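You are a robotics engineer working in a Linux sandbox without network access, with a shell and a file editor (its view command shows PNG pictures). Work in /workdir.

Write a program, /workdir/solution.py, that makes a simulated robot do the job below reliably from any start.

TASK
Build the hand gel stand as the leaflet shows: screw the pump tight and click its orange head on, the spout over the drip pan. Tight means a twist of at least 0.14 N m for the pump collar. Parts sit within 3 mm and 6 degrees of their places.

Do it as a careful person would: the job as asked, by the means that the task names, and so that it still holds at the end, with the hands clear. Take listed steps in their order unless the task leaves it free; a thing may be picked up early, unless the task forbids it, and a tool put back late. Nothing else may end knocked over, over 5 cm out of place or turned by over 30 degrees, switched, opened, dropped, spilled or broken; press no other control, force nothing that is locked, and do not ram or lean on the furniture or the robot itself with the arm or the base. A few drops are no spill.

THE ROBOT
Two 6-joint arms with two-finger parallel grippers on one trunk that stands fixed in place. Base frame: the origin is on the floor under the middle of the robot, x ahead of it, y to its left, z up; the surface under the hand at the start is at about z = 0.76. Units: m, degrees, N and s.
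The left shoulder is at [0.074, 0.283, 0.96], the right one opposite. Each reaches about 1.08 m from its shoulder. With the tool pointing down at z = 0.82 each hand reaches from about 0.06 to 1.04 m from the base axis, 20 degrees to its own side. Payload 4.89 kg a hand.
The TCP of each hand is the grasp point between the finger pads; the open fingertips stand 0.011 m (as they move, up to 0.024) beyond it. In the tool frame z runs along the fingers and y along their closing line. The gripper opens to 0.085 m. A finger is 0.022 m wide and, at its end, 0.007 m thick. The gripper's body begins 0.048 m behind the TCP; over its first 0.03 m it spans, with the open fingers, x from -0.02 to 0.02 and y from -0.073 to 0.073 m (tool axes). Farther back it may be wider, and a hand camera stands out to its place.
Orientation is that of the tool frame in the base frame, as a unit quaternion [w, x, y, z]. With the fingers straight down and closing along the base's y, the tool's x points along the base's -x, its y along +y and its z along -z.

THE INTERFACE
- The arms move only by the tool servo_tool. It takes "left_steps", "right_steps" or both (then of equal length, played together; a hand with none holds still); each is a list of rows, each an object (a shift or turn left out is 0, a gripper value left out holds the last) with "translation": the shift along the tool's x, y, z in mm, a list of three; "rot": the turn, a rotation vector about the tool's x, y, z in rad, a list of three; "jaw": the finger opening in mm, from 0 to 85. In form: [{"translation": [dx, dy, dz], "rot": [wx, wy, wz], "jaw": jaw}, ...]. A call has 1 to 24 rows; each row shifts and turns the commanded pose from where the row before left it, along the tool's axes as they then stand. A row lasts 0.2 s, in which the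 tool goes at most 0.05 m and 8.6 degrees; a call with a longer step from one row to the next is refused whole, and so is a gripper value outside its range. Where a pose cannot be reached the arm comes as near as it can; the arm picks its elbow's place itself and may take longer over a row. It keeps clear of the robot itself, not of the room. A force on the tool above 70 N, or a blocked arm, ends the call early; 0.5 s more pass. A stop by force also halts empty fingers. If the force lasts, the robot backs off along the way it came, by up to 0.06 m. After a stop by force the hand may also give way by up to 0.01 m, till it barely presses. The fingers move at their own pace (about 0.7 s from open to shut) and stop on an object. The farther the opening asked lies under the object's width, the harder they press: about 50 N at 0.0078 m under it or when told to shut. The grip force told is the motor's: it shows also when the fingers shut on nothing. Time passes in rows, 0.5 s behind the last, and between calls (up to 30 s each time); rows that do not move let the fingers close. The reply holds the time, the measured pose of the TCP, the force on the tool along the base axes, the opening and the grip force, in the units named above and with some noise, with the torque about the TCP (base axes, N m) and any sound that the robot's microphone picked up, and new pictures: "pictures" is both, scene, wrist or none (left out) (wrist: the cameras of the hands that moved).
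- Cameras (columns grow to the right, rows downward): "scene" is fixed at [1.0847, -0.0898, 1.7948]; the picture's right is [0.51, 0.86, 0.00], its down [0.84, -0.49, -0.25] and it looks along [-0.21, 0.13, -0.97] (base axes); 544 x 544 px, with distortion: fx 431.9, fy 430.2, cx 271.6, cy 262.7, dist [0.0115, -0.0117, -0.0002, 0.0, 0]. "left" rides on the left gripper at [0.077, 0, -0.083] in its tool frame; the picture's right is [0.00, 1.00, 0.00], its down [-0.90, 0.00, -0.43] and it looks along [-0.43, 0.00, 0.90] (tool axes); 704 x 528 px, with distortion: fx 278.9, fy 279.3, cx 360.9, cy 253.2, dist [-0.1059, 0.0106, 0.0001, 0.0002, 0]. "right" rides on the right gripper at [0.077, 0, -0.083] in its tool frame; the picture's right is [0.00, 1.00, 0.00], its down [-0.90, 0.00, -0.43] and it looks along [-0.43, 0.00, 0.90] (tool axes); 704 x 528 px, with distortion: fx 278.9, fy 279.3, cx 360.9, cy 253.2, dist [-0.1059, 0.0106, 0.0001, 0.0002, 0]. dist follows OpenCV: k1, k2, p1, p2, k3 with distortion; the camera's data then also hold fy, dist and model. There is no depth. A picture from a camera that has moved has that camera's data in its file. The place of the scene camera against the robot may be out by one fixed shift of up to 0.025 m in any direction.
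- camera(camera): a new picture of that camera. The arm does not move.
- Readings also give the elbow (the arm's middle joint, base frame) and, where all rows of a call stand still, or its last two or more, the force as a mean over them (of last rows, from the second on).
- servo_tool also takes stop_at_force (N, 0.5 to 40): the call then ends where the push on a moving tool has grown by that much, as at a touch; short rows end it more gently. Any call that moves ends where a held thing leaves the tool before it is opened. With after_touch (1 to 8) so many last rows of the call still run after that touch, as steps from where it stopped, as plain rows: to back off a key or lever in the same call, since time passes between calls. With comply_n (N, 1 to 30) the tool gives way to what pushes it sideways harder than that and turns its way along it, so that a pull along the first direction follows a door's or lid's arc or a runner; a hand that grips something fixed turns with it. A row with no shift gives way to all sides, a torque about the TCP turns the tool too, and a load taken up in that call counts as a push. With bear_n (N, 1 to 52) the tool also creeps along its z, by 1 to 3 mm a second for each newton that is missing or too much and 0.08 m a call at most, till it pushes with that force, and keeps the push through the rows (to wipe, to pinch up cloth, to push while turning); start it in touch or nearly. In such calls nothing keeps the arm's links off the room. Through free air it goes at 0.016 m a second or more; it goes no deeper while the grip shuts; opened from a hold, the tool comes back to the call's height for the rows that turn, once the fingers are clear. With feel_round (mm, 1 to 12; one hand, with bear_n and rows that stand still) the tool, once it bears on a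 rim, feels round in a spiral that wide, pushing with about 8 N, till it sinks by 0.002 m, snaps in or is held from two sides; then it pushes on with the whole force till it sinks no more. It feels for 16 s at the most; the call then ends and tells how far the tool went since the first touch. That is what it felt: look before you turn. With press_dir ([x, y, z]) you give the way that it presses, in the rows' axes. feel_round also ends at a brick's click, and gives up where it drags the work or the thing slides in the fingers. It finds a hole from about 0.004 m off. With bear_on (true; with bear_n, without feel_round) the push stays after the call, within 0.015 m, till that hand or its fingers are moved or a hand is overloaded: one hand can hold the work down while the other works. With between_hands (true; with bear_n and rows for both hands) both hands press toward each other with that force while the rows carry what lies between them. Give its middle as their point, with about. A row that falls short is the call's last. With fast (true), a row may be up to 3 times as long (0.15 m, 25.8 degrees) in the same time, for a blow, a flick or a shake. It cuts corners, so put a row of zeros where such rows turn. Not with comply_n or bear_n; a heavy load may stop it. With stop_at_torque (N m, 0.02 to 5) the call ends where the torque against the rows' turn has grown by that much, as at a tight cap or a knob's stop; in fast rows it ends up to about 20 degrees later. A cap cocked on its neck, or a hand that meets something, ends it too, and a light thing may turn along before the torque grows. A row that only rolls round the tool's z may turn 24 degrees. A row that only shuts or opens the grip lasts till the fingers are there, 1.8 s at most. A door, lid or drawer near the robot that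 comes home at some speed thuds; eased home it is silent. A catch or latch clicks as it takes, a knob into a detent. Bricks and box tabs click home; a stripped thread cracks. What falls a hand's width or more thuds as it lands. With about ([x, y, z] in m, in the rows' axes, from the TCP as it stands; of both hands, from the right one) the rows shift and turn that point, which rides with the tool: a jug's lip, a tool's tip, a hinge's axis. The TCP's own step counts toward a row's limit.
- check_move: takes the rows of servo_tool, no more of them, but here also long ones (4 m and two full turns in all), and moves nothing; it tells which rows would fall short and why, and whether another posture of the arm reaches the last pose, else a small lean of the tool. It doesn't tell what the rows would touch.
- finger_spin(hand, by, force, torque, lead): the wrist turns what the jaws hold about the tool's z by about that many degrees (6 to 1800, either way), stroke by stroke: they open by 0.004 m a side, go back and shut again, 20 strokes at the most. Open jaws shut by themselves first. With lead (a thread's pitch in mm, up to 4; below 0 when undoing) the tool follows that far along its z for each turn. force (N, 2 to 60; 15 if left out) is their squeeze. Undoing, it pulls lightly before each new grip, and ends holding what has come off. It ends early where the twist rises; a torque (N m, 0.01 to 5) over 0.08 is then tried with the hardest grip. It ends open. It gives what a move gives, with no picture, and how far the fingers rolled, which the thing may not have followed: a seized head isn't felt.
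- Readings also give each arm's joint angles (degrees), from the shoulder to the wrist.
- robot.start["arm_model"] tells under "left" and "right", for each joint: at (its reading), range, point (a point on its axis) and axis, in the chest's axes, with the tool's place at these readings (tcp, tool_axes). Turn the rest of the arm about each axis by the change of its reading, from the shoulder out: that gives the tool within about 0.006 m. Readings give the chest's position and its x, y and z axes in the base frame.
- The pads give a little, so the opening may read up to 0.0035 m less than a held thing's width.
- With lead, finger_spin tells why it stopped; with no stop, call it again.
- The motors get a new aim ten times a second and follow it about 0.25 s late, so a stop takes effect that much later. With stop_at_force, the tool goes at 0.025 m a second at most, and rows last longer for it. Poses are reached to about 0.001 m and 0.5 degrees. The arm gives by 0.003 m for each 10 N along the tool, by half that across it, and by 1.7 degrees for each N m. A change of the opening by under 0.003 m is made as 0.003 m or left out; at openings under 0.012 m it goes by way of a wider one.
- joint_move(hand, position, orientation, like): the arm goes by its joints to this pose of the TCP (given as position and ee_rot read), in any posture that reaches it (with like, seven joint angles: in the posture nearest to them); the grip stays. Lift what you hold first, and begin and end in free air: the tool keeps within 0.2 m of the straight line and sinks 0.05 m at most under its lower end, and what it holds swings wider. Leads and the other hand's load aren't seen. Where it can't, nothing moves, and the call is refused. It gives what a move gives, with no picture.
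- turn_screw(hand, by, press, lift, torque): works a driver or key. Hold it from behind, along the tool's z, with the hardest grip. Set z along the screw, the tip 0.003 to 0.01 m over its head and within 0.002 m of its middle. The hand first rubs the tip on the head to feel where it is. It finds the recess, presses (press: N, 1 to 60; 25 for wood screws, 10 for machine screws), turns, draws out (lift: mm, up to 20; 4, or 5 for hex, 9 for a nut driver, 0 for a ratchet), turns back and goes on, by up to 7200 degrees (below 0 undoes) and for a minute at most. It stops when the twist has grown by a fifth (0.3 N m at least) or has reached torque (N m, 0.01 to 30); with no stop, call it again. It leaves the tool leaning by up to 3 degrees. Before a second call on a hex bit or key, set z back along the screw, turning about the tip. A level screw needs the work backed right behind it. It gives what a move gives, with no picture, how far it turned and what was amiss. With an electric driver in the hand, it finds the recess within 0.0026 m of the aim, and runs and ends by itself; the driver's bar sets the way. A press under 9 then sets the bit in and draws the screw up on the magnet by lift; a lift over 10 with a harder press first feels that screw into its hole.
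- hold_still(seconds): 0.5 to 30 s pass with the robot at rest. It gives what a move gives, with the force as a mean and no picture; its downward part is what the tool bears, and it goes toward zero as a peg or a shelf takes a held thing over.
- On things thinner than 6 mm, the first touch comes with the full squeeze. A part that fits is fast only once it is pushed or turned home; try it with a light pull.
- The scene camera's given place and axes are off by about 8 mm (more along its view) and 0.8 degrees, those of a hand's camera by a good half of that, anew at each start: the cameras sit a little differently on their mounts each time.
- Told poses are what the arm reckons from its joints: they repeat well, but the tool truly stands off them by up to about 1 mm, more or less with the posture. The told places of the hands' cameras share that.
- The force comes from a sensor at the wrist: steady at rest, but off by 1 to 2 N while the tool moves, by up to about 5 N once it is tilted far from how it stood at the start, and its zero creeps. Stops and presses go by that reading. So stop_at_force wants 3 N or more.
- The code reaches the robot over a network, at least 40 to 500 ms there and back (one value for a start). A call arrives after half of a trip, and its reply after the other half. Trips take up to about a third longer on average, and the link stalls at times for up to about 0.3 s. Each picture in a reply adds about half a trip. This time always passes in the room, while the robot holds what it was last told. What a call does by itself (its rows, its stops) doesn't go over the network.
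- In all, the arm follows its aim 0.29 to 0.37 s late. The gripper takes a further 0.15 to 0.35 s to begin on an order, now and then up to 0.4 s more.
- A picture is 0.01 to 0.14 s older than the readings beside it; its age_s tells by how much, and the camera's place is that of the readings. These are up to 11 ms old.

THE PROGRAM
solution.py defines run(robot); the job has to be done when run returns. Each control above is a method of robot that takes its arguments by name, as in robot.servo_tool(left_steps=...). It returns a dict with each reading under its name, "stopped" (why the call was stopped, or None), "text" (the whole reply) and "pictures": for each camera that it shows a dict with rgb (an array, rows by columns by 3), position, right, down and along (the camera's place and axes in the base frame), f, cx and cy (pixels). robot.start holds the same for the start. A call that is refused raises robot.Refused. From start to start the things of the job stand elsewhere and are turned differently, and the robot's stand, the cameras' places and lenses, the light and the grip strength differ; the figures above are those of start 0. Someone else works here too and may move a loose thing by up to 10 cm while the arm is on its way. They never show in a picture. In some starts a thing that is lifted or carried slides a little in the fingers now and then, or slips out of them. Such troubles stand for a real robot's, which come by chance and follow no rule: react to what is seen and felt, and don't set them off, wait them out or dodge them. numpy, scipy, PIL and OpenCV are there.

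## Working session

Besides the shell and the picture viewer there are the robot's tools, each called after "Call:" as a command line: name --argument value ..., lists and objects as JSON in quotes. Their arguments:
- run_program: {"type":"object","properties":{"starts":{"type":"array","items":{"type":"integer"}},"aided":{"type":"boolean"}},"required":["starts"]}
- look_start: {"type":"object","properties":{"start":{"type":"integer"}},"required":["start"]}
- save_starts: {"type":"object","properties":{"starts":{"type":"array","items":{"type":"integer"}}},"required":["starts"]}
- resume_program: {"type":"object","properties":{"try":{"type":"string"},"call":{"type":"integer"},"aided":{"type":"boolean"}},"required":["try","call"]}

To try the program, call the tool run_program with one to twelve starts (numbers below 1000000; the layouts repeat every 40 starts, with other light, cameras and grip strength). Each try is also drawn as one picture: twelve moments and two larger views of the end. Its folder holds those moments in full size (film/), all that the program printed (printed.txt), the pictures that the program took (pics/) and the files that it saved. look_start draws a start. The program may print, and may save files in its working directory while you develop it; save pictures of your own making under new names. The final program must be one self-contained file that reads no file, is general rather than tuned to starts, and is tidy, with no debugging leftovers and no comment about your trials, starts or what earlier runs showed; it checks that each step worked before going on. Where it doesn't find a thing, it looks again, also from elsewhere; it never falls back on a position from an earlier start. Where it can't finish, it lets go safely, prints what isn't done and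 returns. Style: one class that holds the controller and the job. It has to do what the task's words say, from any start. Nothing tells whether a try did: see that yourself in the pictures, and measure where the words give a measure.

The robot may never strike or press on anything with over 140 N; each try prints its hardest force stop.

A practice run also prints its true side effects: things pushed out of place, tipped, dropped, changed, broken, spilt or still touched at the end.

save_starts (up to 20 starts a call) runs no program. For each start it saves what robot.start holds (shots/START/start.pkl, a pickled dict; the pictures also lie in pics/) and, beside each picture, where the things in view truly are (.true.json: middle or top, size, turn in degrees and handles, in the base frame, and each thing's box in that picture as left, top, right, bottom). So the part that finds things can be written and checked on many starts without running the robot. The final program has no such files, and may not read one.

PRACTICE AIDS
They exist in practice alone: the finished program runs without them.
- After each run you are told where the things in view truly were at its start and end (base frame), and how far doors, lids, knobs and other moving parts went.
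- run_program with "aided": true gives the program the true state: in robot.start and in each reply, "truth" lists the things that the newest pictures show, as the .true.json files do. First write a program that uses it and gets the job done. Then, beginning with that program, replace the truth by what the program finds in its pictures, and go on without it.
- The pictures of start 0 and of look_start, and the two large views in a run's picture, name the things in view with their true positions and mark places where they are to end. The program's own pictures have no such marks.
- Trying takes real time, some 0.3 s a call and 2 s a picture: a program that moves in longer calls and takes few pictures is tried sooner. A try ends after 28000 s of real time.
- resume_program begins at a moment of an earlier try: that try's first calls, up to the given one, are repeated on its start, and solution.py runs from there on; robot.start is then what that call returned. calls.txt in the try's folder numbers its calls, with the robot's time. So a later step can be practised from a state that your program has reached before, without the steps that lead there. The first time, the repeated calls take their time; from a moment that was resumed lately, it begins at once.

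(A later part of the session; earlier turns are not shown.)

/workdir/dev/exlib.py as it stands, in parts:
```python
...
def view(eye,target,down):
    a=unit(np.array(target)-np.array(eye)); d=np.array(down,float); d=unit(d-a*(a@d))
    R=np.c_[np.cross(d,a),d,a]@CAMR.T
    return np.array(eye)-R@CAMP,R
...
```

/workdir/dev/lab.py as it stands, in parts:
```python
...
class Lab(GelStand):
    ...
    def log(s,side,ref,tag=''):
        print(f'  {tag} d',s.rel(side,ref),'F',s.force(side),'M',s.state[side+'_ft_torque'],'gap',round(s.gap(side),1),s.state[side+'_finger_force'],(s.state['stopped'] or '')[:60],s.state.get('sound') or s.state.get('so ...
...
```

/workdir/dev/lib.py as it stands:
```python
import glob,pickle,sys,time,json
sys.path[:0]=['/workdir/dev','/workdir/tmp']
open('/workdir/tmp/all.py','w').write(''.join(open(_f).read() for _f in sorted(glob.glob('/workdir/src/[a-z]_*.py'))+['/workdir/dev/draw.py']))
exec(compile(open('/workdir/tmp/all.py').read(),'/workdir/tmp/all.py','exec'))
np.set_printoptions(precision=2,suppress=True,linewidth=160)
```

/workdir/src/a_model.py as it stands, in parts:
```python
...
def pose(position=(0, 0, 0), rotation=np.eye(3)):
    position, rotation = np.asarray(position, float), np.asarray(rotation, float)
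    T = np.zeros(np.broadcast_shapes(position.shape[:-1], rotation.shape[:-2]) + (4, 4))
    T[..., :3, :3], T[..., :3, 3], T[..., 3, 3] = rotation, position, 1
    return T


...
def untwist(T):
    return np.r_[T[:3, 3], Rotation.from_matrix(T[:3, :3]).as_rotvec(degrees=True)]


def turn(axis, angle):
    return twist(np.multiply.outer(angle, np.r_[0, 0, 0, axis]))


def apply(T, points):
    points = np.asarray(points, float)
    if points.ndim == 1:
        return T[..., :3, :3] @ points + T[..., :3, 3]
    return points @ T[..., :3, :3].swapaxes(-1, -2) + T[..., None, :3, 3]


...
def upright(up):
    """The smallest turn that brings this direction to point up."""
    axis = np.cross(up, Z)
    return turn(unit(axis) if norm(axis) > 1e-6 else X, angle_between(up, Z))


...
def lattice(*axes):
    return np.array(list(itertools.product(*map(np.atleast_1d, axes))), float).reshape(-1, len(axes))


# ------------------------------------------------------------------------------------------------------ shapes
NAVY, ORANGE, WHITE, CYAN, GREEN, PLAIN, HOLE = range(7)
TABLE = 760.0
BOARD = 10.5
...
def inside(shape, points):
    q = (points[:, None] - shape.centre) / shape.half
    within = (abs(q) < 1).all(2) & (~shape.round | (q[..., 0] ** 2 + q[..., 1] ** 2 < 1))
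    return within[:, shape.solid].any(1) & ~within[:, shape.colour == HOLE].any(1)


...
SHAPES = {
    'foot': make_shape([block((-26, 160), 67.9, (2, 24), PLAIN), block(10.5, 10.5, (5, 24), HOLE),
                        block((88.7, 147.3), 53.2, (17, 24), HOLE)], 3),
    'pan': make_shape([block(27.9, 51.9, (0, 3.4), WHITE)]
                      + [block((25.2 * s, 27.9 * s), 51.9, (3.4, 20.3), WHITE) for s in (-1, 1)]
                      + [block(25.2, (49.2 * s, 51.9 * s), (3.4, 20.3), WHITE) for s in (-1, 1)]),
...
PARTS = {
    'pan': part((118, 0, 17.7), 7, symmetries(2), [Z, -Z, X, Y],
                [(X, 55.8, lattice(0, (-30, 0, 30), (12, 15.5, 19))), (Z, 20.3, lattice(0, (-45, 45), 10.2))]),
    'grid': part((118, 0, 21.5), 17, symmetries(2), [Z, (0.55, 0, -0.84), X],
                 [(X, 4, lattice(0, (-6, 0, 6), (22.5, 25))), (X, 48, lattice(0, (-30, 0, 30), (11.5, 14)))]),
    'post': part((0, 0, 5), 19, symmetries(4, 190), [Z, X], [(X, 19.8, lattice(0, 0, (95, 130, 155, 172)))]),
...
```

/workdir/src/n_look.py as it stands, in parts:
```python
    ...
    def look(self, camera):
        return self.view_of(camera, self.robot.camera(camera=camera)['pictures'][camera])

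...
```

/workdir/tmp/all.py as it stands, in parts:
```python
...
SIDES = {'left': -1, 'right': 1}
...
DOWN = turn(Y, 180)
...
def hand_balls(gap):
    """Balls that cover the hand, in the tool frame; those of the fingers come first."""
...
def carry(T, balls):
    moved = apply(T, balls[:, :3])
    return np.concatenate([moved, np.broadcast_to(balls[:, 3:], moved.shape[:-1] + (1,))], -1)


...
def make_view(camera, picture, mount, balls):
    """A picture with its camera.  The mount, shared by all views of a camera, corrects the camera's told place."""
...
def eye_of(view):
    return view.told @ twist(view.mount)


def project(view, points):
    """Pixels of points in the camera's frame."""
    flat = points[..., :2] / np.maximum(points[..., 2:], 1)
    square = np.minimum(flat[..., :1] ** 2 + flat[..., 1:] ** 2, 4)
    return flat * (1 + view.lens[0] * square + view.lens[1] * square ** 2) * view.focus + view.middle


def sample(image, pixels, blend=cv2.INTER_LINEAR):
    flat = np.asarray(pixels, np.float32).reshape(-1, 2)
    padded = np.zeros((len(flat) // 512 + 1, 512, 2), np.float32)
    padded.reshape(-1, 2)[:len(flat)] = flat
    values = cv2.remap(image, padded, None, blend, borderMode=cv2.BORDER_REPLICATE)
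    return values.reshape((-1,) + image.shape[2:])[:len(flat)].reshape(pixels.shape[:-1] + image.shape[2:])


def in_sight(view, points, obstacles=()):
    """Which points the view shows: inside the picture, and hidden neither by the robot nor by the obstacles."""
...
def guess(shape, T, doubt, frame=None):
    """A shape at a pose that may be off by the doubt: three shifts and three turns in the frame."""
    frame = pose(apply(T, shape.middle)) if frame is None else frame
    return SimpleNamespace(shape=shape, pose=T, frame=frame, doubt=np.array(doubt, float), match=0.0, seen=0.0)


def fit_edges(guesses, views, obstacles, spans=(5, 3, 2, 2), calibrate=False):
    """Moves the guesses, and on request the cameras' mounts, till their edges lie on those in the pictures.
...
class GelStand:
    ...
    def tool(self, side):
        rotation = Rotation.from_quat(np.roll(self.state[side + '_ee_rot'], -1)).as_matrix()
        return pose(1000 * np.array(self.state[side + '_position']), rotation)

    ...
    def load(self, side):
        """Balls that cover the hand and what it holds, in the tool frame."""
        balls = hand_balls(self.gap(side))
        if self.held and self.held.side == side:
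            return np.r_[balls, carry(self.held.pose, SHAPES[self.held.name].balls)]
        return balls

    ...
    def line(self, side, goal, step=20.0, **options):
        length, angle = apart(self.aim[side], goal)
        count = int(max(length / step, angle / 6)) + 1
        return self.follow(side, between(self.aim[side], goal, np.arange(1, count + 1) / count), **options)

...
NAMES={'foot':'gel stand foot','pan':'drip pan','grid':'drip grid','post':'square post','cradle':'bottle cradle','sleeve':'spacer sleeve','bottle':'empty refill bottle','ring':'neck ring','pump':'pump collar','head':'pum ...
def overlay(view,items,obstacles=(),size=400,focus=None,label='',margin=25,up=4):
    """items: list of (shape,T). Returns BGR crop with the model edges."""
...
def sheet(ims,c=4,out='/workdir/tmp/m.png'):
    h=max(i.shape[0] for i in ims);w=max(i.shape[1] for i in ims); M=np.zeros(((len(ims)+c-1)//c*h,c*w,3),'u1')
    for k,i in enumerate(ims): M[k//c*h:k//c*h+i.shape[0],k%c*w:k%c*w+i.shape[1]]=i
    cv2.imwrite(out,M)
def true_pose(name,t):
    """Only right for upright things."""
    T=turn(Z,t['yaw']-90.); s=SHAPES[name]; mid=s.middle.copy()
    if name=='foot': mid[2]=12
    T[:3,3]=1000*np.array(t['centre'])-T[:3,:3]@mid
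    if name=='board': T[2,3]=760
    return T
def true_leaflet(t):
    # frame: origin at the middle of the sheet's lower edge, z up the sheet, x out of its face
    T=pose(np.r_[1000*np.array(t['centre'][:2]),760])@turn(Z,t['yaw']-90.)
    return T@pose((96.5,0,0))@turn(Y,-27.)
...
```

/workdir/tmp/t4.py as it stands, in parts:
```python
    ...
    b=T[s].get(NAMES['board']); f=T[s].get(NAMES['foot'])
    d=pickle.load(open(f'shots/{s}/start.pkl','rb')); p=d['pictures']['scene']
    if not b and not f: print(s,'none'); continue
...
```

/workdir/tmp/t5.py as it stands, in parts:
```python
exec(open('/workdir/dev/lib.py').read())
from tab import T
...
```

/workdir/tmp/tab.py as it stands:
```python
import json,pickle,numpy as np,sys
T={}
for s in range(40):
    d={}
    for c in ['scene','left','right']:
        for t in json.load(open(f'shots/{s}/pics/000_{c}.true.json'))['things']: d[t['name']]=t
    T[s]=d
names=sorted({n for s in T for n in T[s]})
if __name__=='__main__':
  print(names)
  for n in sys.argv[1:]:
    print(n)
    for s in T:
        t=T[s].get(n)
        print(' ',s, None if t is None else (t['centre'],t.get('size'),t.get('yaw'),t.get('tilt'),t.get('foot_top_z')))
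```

View /workdir/tmp/m.png

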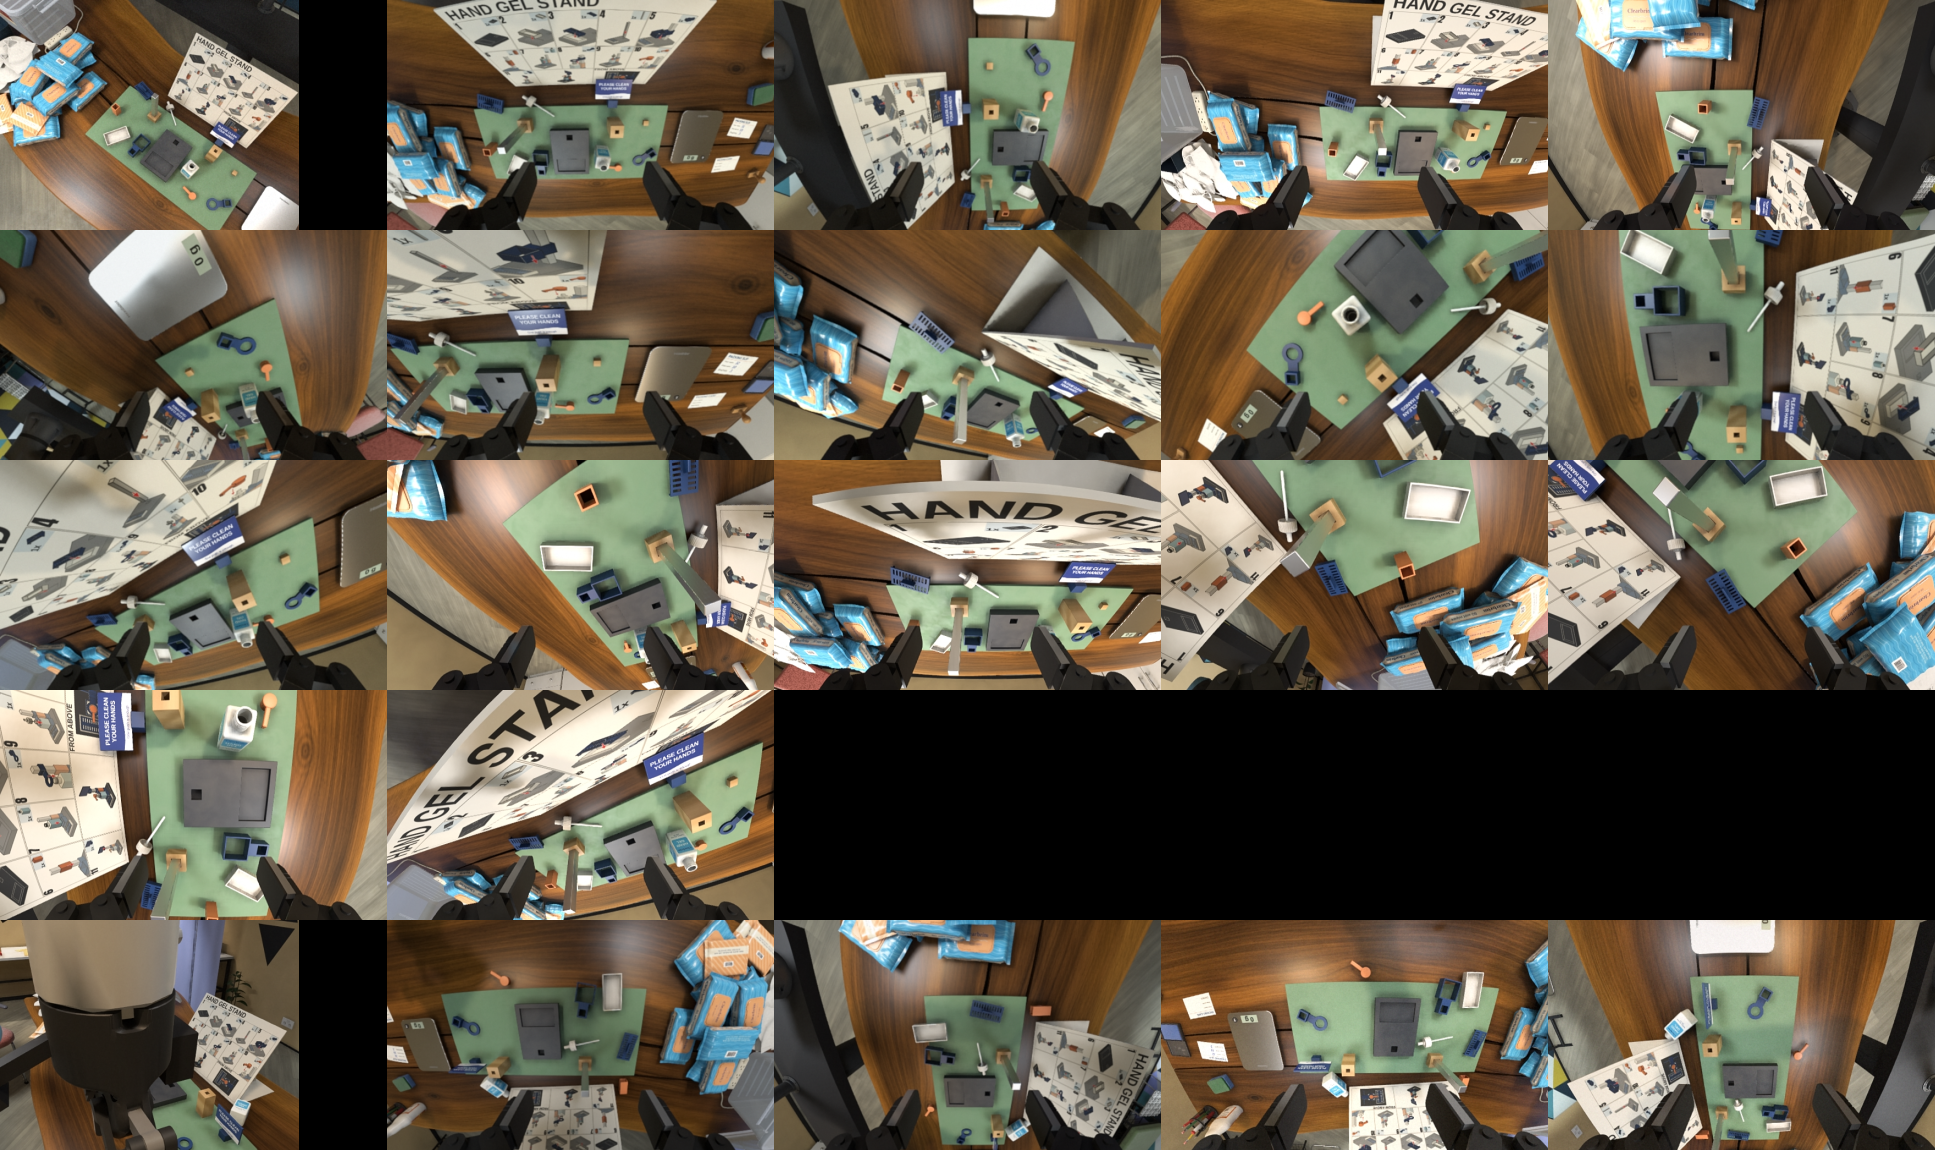

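```bash
cd /workdir
cat > tmp/t6.py <<'EOF'
exec(open('/workdir/dev/lib.py').read())
from tab import T
pts={k:[] for k in ['navy','orange','white','cyan','green','foot','wood','block','leaflet','post']}
refs=[]
for s in range(40):
    d=pickle.load(open(f'shots/{s}/start.pkl','rb'))
    f=T[s].get(NAMES['foot']); p=T[s][NAMES['post']]
    B=true_pose('post',p)@pose((95,150,-10.5)); B[2,3]=760
    things={n:true_pose(n,T[s][NAMES[n]]) for n in PARTS if NAMES[n] in T[s] and T[s][NAMES[n]]['tilt']<3}
    things['board']=B; things['foot']=B@pose((-50,0,10.5))
    if NAMES['leaflet'] in T[s]: things['leaflet']=true_leaflet(T[s][NAMES['leaflet']])
    for c in SIDES:
        tool=pose(1000*np.array(d[c+'_position']))@DOWN
        v=make_view(c,d['pictures'][c],np.zeros(6),carry(tool,hand_balls(85)))
        sc=[(SHAPES[n],P) for n,P in things.items()]
        def col(P):
            ok=in_sight(v,P,sc); return sample(v.image,project(v,apply(inv(eye_of(v)),P[ok])))
        g=col(apply(B,lattice(np.arange(-140,141,10),np.arange(-320,321,10),11.5)))
        if len(g)<200: continue
        ref=np.median(g,0); refs.append(ref)
        L=lambda x:np.log(x+6)-np.log(ref+6)
        pts['green'].append(L(g[::20]))
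        pts['wood'].append(L(col(apply(B,lattice((-230,-200,190,220,260),np.arange(-400,401,40),1)))))
        for n,P in things.items():
            sh=SHAPES[n]
            for k,key in ((NAVY,'navy'),(ORANGE,'orange'),(WHITE,'white'),(CYAN,'cyan'),(PLAIN,'foot')):
                m=sh.skin_colour==k
                if n=='leaflet': key='leaflet'
                if n=='post': key='post'
                if n=='board': key='block'
                if m.any():
                    for nn in np.unique(sh.normal[m].round(),axis=0):
                        mm=m&(sh.normal.round()==nn).all(1)
                        x=col(apply(P,(sh.skin+sh.normal)[mm]))
                        if len(x)>25: pts[key].append(L(np.median(x,0))[None])
refs=np.array(refs); lr=np.log(refs+6); print('ref',len(refs),refs.min(0),refs.max(0),'a',np.percentile(lr[:,0]-lr[:,1],[0,50,100]),'b',np.percentile(lr[:,2]-lr[:,1],[0,50,100]))
cols=dict(navy=(160,0,0),orange=(0,100,255),white=(255,255,255),cyan=(255,255,0),green=(0,200,0),foot=(0,0,0),wood=(20,60,110),block=(100,200,230),leaflet=(255,0,255),post=(0,0,255))
im=np.full((800,1600,3),128,'u1')
for x in np.arange(-1,2.1,.5):
    for o in (0,800): cv2.line(im,(o+int(200+x*300),0),(o+int(200+x*300),800),(150,150,150)); cv2.putText(im,str(x),(o+int(200+x*300),790),0,.4,(0,0,0))
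    cv2.line(im,(0,int(450-x*300)),(800,int(450-x*300)),(150,150,150)); cv2.putText(im,str(x),(0,int(450-x*300)),0,.4,(0,0,0))
for y in np.arange(-2,1.1,.5): cv2.line(im,(800,int(250-y*230)),(1600,int(250-y*230)),(150,150,150)); cv2.putText(im,str(y),(800,int(250-y*230)),0,.4,(0,0,0))
for k in ['green','wood','foot','block','post','leaflet','navy','orange','white','cyan']:
    l=np.concatenate(pts[k]); a=l[:,0]-l[:,1]; b=l[:,2]-l[:,1]; y=l.mean(1); print(k,len(l),*[np.percentile(q,[5,50,95]) for q in (a,b,y)])
    for A,Bb,Y_ in zip(a,b,y):
        r=1 if k in('green','wood') else 2
        cv2.circle(im,(int(200+A*300),int(450-Bb*300)),r,cols[k],-1); cv2.circle(im,(int(1000+(A-Bb)*300),int(250-Y_*230)),r,cols[k],-1)
cv2.imwrite('tmp/m.png',im)
EOF
python tmp/t6.py
```

```text
ref 80 [72.75 88.59 69.4 ] [163.22 217.02 182.23] a [-0.3  -0.22 -0.11] b [-0.3  -0.21 -0.03]
green 4631 [-0.04  0.    0.1 ] [-0.05  0.    0.11] [-0.53  0.    0.2 ]
wood 5823 [0.23 0.54 0.63] [-0.49 -0.21  0.18] [-1.13 -0.66  0.13]
foot 237 [-0.03  0.1   0.23] [-0.    0.16  0.26] [-1.4  -0.58 -0.15]
block 229 [0.08 0.33 0.4 ] [-0.2  -0.12 -0.03] [-0.61 -0.22  0.25]
post 173 [0.05 0.16 0.33] [-0.06  0.03  0.12] [-0.59 -0.29 -0.02]
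leaflet 53 [0.19 0.21 0.23] [0.14 0.16 0.19] [0.28 0.35 0.41]
navy 677 [-0.18  0.02  0.3 ] [0.   0.39 0.6 ] [-1.28 -0.52 -0.06]
orange 237 [0.09 0.57 0.69] [-0.35 -0.16  0.02] [-0.88 -0.26  0.24]
white 516 [-0.    0.15  0.27] [0.   0.15 0.28] [-0.53  0.03  0.48]
cyan 130 [-0.35 -0.13  0.16] [0.   0.26 0.4 ] [-0.6  -0.1   0.32]
```

View /workdir/tmp/m.png

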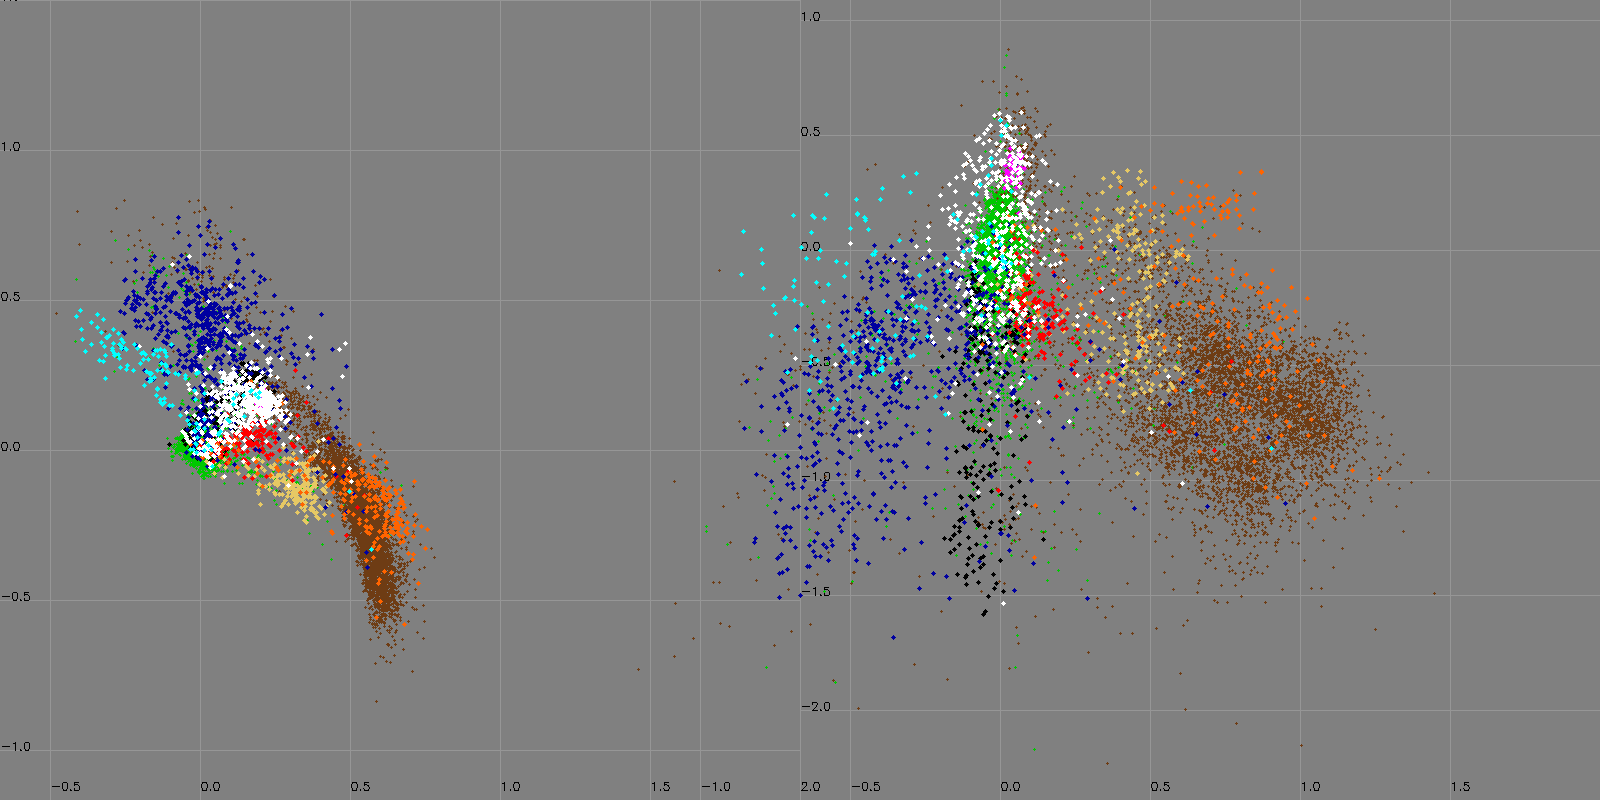

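```bash
cd /workdir && cat > src/d_find.py <<'EOF'


def soft(value, width):
    return 0.5 + 0.5 * np.tanh(value / width)


def colour_shares(image, reference):
    """How navy, orange, white and green each pixel is, judged against the green of the board.
    Returns that green too; the reference stands in for it where the picture shows little of the board."""
    light = np.log(cv2.GaussianBlur(image, (0, 0), 0.8) + 6)
    red, blue = light[..., 0] - light[..., 1], light[..., 2] - light[..., 1]
    board = (red < -0.08) & (blue < 0) & (red + blue < -0.22) & (light[..., 1] > 3.8)
    if board.mean() > 0.02:
        reference = np.median(light[board], axis=0)
    light = light - reference.astype(np.float32)
    red, blue, bright = light[..., 0] - light[..., 1], light[..., 2] - light[..., 1], light.mean(2)
    glow = light[..., 0] + red  # an orange part differs from the wooden table mostly by being brighter
    around_ = cv2.medianBlur(np.clip(128 + 50 * glow[::4, ::4], 0, 255).astype(np.uint8), 27)
    glow = glow - (cv2.resize(around_.astype(np.float32), glow.shape[::-1]) - 128) / 50
    navy = soft(blue - 0.5 * red - 0.24, 0.07)
    orange = soft(red - 0.45, 0.06) * soft(glow - 0.2, 0.12)
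    white = soft(red + blue - 0.16, 0.07) * soft(0.22 - abs(red - blue), 0.07) * soft(bright + 0.45, 0.2)
    green = soft(0.14 - np.hypot(red, blue), 0.04) * soft(bright + 1.1, 0.2)
    return np.dstack([navy, orange, white, green]), reference


def colour_room(views, low, high, step, obstacles):
    """For each cell of a box, how surely the views show each colour there."""
    counts = np.ceil((np.array(high) - low) / step / 4).astype(int)
    cells, coarse = (np.moveaxis(np.indices(counts * k), 0, -1).astype(np.float32) for k in (4, 1))
    cells, coarse = low + step * cells, (low + step * (4 * coarse + 1.5)).reshape(-1, 3)
    total, weight = np.zeros(cells.shape[:3] + (4,), np.float32), np.full(cells.shape[:3], 0.3, np.float32)
    for view in views:
        near = in_sight(view, coarse, obstacles) * np.minimum(350 / norm(coarse - view.told[:3, 3], axis=1), 1.4) ** 2
        near = np.kron(near.reshape(counts), np.ones((4, 4, 4))).astype(np.float32)
        seen = near > 0
        total[seen] += near[seen, None] * sample(view.colours, project(view, apply(inv(eye_of(view)), cells[seen])))
        weight += near
    return SimpleNamespace(low=np.array(low), step=step, shares=(total / weight[..., None]) ** 2)
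EOF
sed -i 's/^NAVY, ORANGE, WHITE, CYAN, GREEN, PLAIN, HOLE = range(7)/NAVY, ORANGE, WHITE, GREEN, CYAN, PLAIN, HOLE = range(7)/' src/a_model.py
cat >> dev/lib.py <<'EOF'
def load(path):
    d=pickle.load(open(path,'rb')); V=[SimpleNamespace(**v) for v in d['views'] if v['camera']!='scene']; M={c:np.zeros(6) for c in SIDES}; ref={c:np.log([115,145,118.]) for c in SIDES}
    for v in V:
        v.image=v.image.astype('f4'); v.mount=M[v.camera]; v.balls=v.balls.astype(float); v.colours,ref[v.camera]=colour_shares(v.image,ref[v.camera])
    return V,d['truth']
def paint(c): return np.clip(c@np.array([[255,60,0],[0,120,255],[255,255,255],[0,70,0]]),0,255).astype('u1')
EOF
cat > tmp/t7.py <<'EOF'
exec(open('/workdir/dev/lib.py').read())
ims=[]
for p,ks in (('028_start26',(0,4,8,11)),('028_start22',(0,1,3)),('027_start1',(6,))):
    t0=time.time(); V,t=load(f'runs/{p}/survey.pkl'); print(time.time()-t0,len(V))
    for k in ks:
        v=V[k]; ims+=[cv2.resize(x[:400],None,fx=.7,fy=.7,interpolation=cv2.INTER_AREA) for x in (v.image[...,::-1].astype('u1'),paint(v.colours))]
sheet(ims,4)
EOF
python tmp/t7.py
```

```text
0.39077162742614746 16
0.07407999038696289 4
0.2154998779296875 14
```

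View /workdir/tmp/m.png

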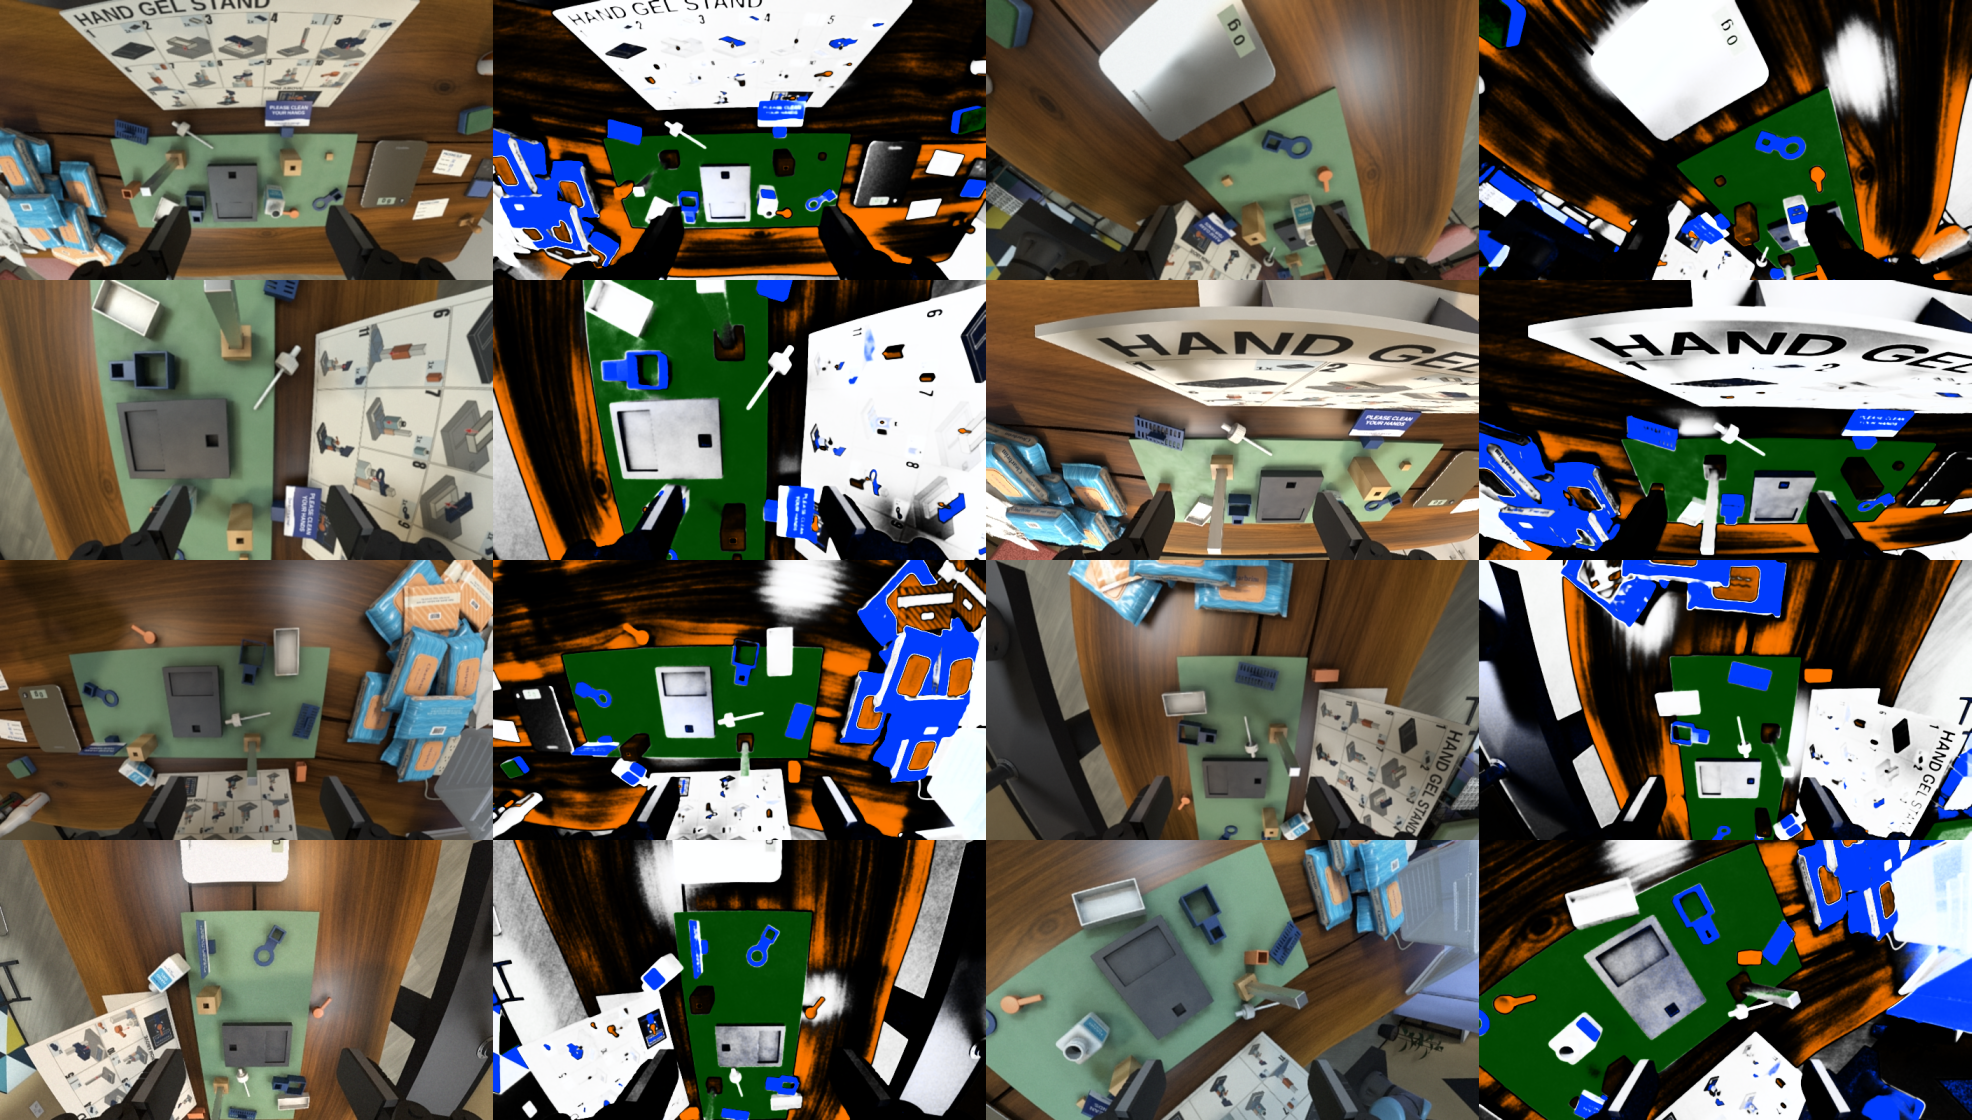

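```bash
cd /workdir && cat >> src/d_find.py <<'EOF'


def probes_of(shape, colour, margin):
    """Points just under a shape's coloured skin and just outside it, with weights that add up to 1 and -1."""
    mine = shape.skin_colour == colour
    inner, outer = (shape.skin - shape.normal)[mine], (shape.skin + margin * shape.normal)[mine]
    outer = outer[~inside(shape, outer) & ~inside(shape, outer + margin * shape.normal[mine][:len(outer)] * 0)]
    inner, outer = (np.random.default_rng(0).permutation(points)[:160] for points in (inner, outer))
    return np.r_[inner, outer], np.r_[np.full(len(inner), 1 / len(inner)), np.full(len(outer), -1 / len(outer))]


def search_colours(room, shape, colour, turns, spots, count, margin=7):
    """The poses, of the turns at the spots, in which a shape best fills a patch of its colour; best first."""
    shares, (points, weights) = room.shares[..., colour], probes_of(shape, colour, margin)
    pad = int((shape.radius + margin) / room.step) + 3
    padded = np.pad(shares, ((pad, pad), (pad, pad), (2 * pad, 2 * pad)))
    strides = np.array(padded.strides) // padded.itemsize
    first = (np.round((spots - room.low) / room.step).astype(int) + (pad, pad, 2 * pad)) @ strides
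    scores = np.array([padded.ravel()[first[:, None] + np.round(apply(T, points) / room.step).astype(int) @ strides]
                       @ weights for T in turns])
    found = []
    for _ in range(count):
        k, at = np.unravel_index(scores.argmax(), scores.shape)
        found.append((scores[k, at], pose(spots[at]) @ turns[k]))
        alike = abs(turns[:, :3, :3] - turns[k, :3, :3]).max((1, 2)) < 0.7
        scores[np.ix_(alike, norm(spots - spots[at], axis=1) < shape.radius / 2)] = -1
    return found


def resting(shape, up, yaws):
    """Turns of a shape that lies on the origin's level with this direction up, its middle over the origin."""
    T = upright(up)
    T = pose(-apply(T, shape.middle) * (1, 1, 0) - apply(T, shape.edge)[:, 2].min() * Z) @ T
    return turn(Z, np.asarray(yaws, float)) @ T


def find_board(views):
    """The poses of the board and the foot on it, with how well they match the pictures; measures the cameras too."""
    room = colour_room(views, (250, -700, TABLE + BOARD), (1300, 700, TABLE + BOARD + 1), 5, [])
    green = cv2.morphologyEx((room.shares[:, :, 0, GREEN] > 0.25).astype(np.uint8), cv2.MORPH_OPEN, np.ones((4, 4)))
    patches = cv2.findContours(green, cv2.RETR_EXTERNAL, cv2.CHAIN_APPROX_SIMPLE)[0]
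    if not patches:
        return None
    largest = max(cv2.contourArea(patch) for patch in patches)
    (y, x), (wide, high), angle = cv2.minAreaRect(np.concatenate([p for p in patches if cv2.contourArea(p) > largest / 8]))
    tries = []
    for flip in (0, 180):
        T = pose((room.low[0] + 5 * x, room.low[1] + 5 * y, TABLE)) @ turn(Z, flip - angle + 90 * (high > wide))
        guesses = [guess(SHAPES['board'], T, (10, 10, 0.2, 0.05, 0.05, 2)),
                   guess(SHAPES['foot'], T @ pose((-50, 0, BOARD)), (8, 8, 0.2, 0.05, 0.05, 3))]
        for view in views:
            view.mount[:] = 0
        fit_edges(guesses, views, [], (12, 8, 5, 3, 2, 2), calibrate=True)
        tries.append((guesses, [view.mount.copy() for view in views]))
    guesses, mounts = max(tries, key=lambda tried: sum(g.match for g in tried[0]))
    for view, mount in zip(views, mounts):
        view.mount[:] = mount
    print([[round(g.match,2) for g in t[0]] for t in tries])
    return guesses


def find_leaflet(views, board):
    """The leaflet leans back behind the board."""
    shape = SHAPES['leaflet']
    spots = apply(board, lattice(np.arange(-420, -150, 8), np.arange(-320, 321, 8), 0))
    room = colour_room(views, spots.min(0) - (200, 230, 0), spots.max(0) + (200, 230, 290), 8, [])
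    turns = pose(rotation=board[:3, :3]) @ turn(Z, np.arange(-24, 25, 4.0)) @ turn(Y, -27)
    guesses = []
    for score, T in search_colours(room, shape, WHITE, turns, spots, 2, margin=35):
        guesses.append(guess(shape, T, (15, 15, 1, 0.3, 0.3, 4)))
        fit_edges(guesses[-1:], views, [], (14, 10, 6, 4, 3))
        print('leaflet',round(score,2),untwist(inv(board)@T).round(),untwist(inv(board)@guesses[-1].pose).round(1),round(guesses[-1].match,2))
    return max(guesses, key=lambda g: g.match)
EOF
cat > tmp/t8.py <<'EOF'
exec(open('/workdir/dev/lib.py').read())
ims=[]
for p in ('028_start26','028_start22'):
    V,t=load(f'runs/{p}/survey.pkl'); V=V[:4]; t0=time.time()
    b,f=find_board(V); print(p,time.time()-t0,untwist(inv(true_pose('board',t[NAMES['board']]))@b.pose),untwist(inv(true_pose('foot',t[NAMES['foot']]))@f.pose),V[0].mount,V[-1].mount)
    l=find_leaflet(V,b.pose); print(time.time()-t0)
    if NAMES['leaflet'] in t: print('true',untwist(inv(b.pose)@true_leaflet(t[NAMES['leaflet']])))
    ims+=[overlay(v,[(g.shape,g.pose) for g in (b,f,l)],size=480) for v in V]
sheet(ims,4)
EOF
python tmp/t8.py
```

```text
[[np.float64(0.81), np.float64(0.76)], [np.float64(0.67), np.float64(0.38)]]
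028_start26 0.46538758277893066 [ 1.04 -1.21  0.08 -0.01 -0.01 -0.02] [ 1.18 -1.09 -0.58  0.    0.   -0.03] [-2.48  4.59 -0.09 -0.31 -0.14  0.71] [-2.36  1.69  2.08 -0.07 -0.22 -0.43]
leaflet 0.17 [-228.   32.    0.   -0.  -27.   -0.] [-225.3   41.8    3.9    0.9  -28.6    0.5] 0.51
leaflet 0.13 [-268.  168.    0.    6.  -27.   24.] [-267.1  167.5    0.9    5.4  -26.7   23.1] 0.27
0.7260589599609375
true [-224.56   41.14   -0.02    0.02  -26.99    0.01]
[[np.float64(0.7), np.float64(0.4)], [np.float64(0.86), np.float64(0.83)]]
028_start22 0.46273374557495117 [ 0.15 -0.23  0.03 -0.01  0.   -0.09] [ 0.39 -0.07 -0.53 -0.    0.01 -0.11] [ 0.57 -0.81 -3.51  0.42  0.18 -0.19] [-2.3   5.45 12.1   0.05 -0.29  0.26]
leaflet 0.07 [-196.   40.    0.   -3.  -27.  -12.] [-194.2   38.7   -1.8   -2.8  -27.1  -12. ] 0.25
leaflet 0.06 [-212. -168.    0.    0.  -27.    0.] [-202.7 -163.7    7.6    1.3  -28.2    2.7] 0.41
0.6972684860229492
```

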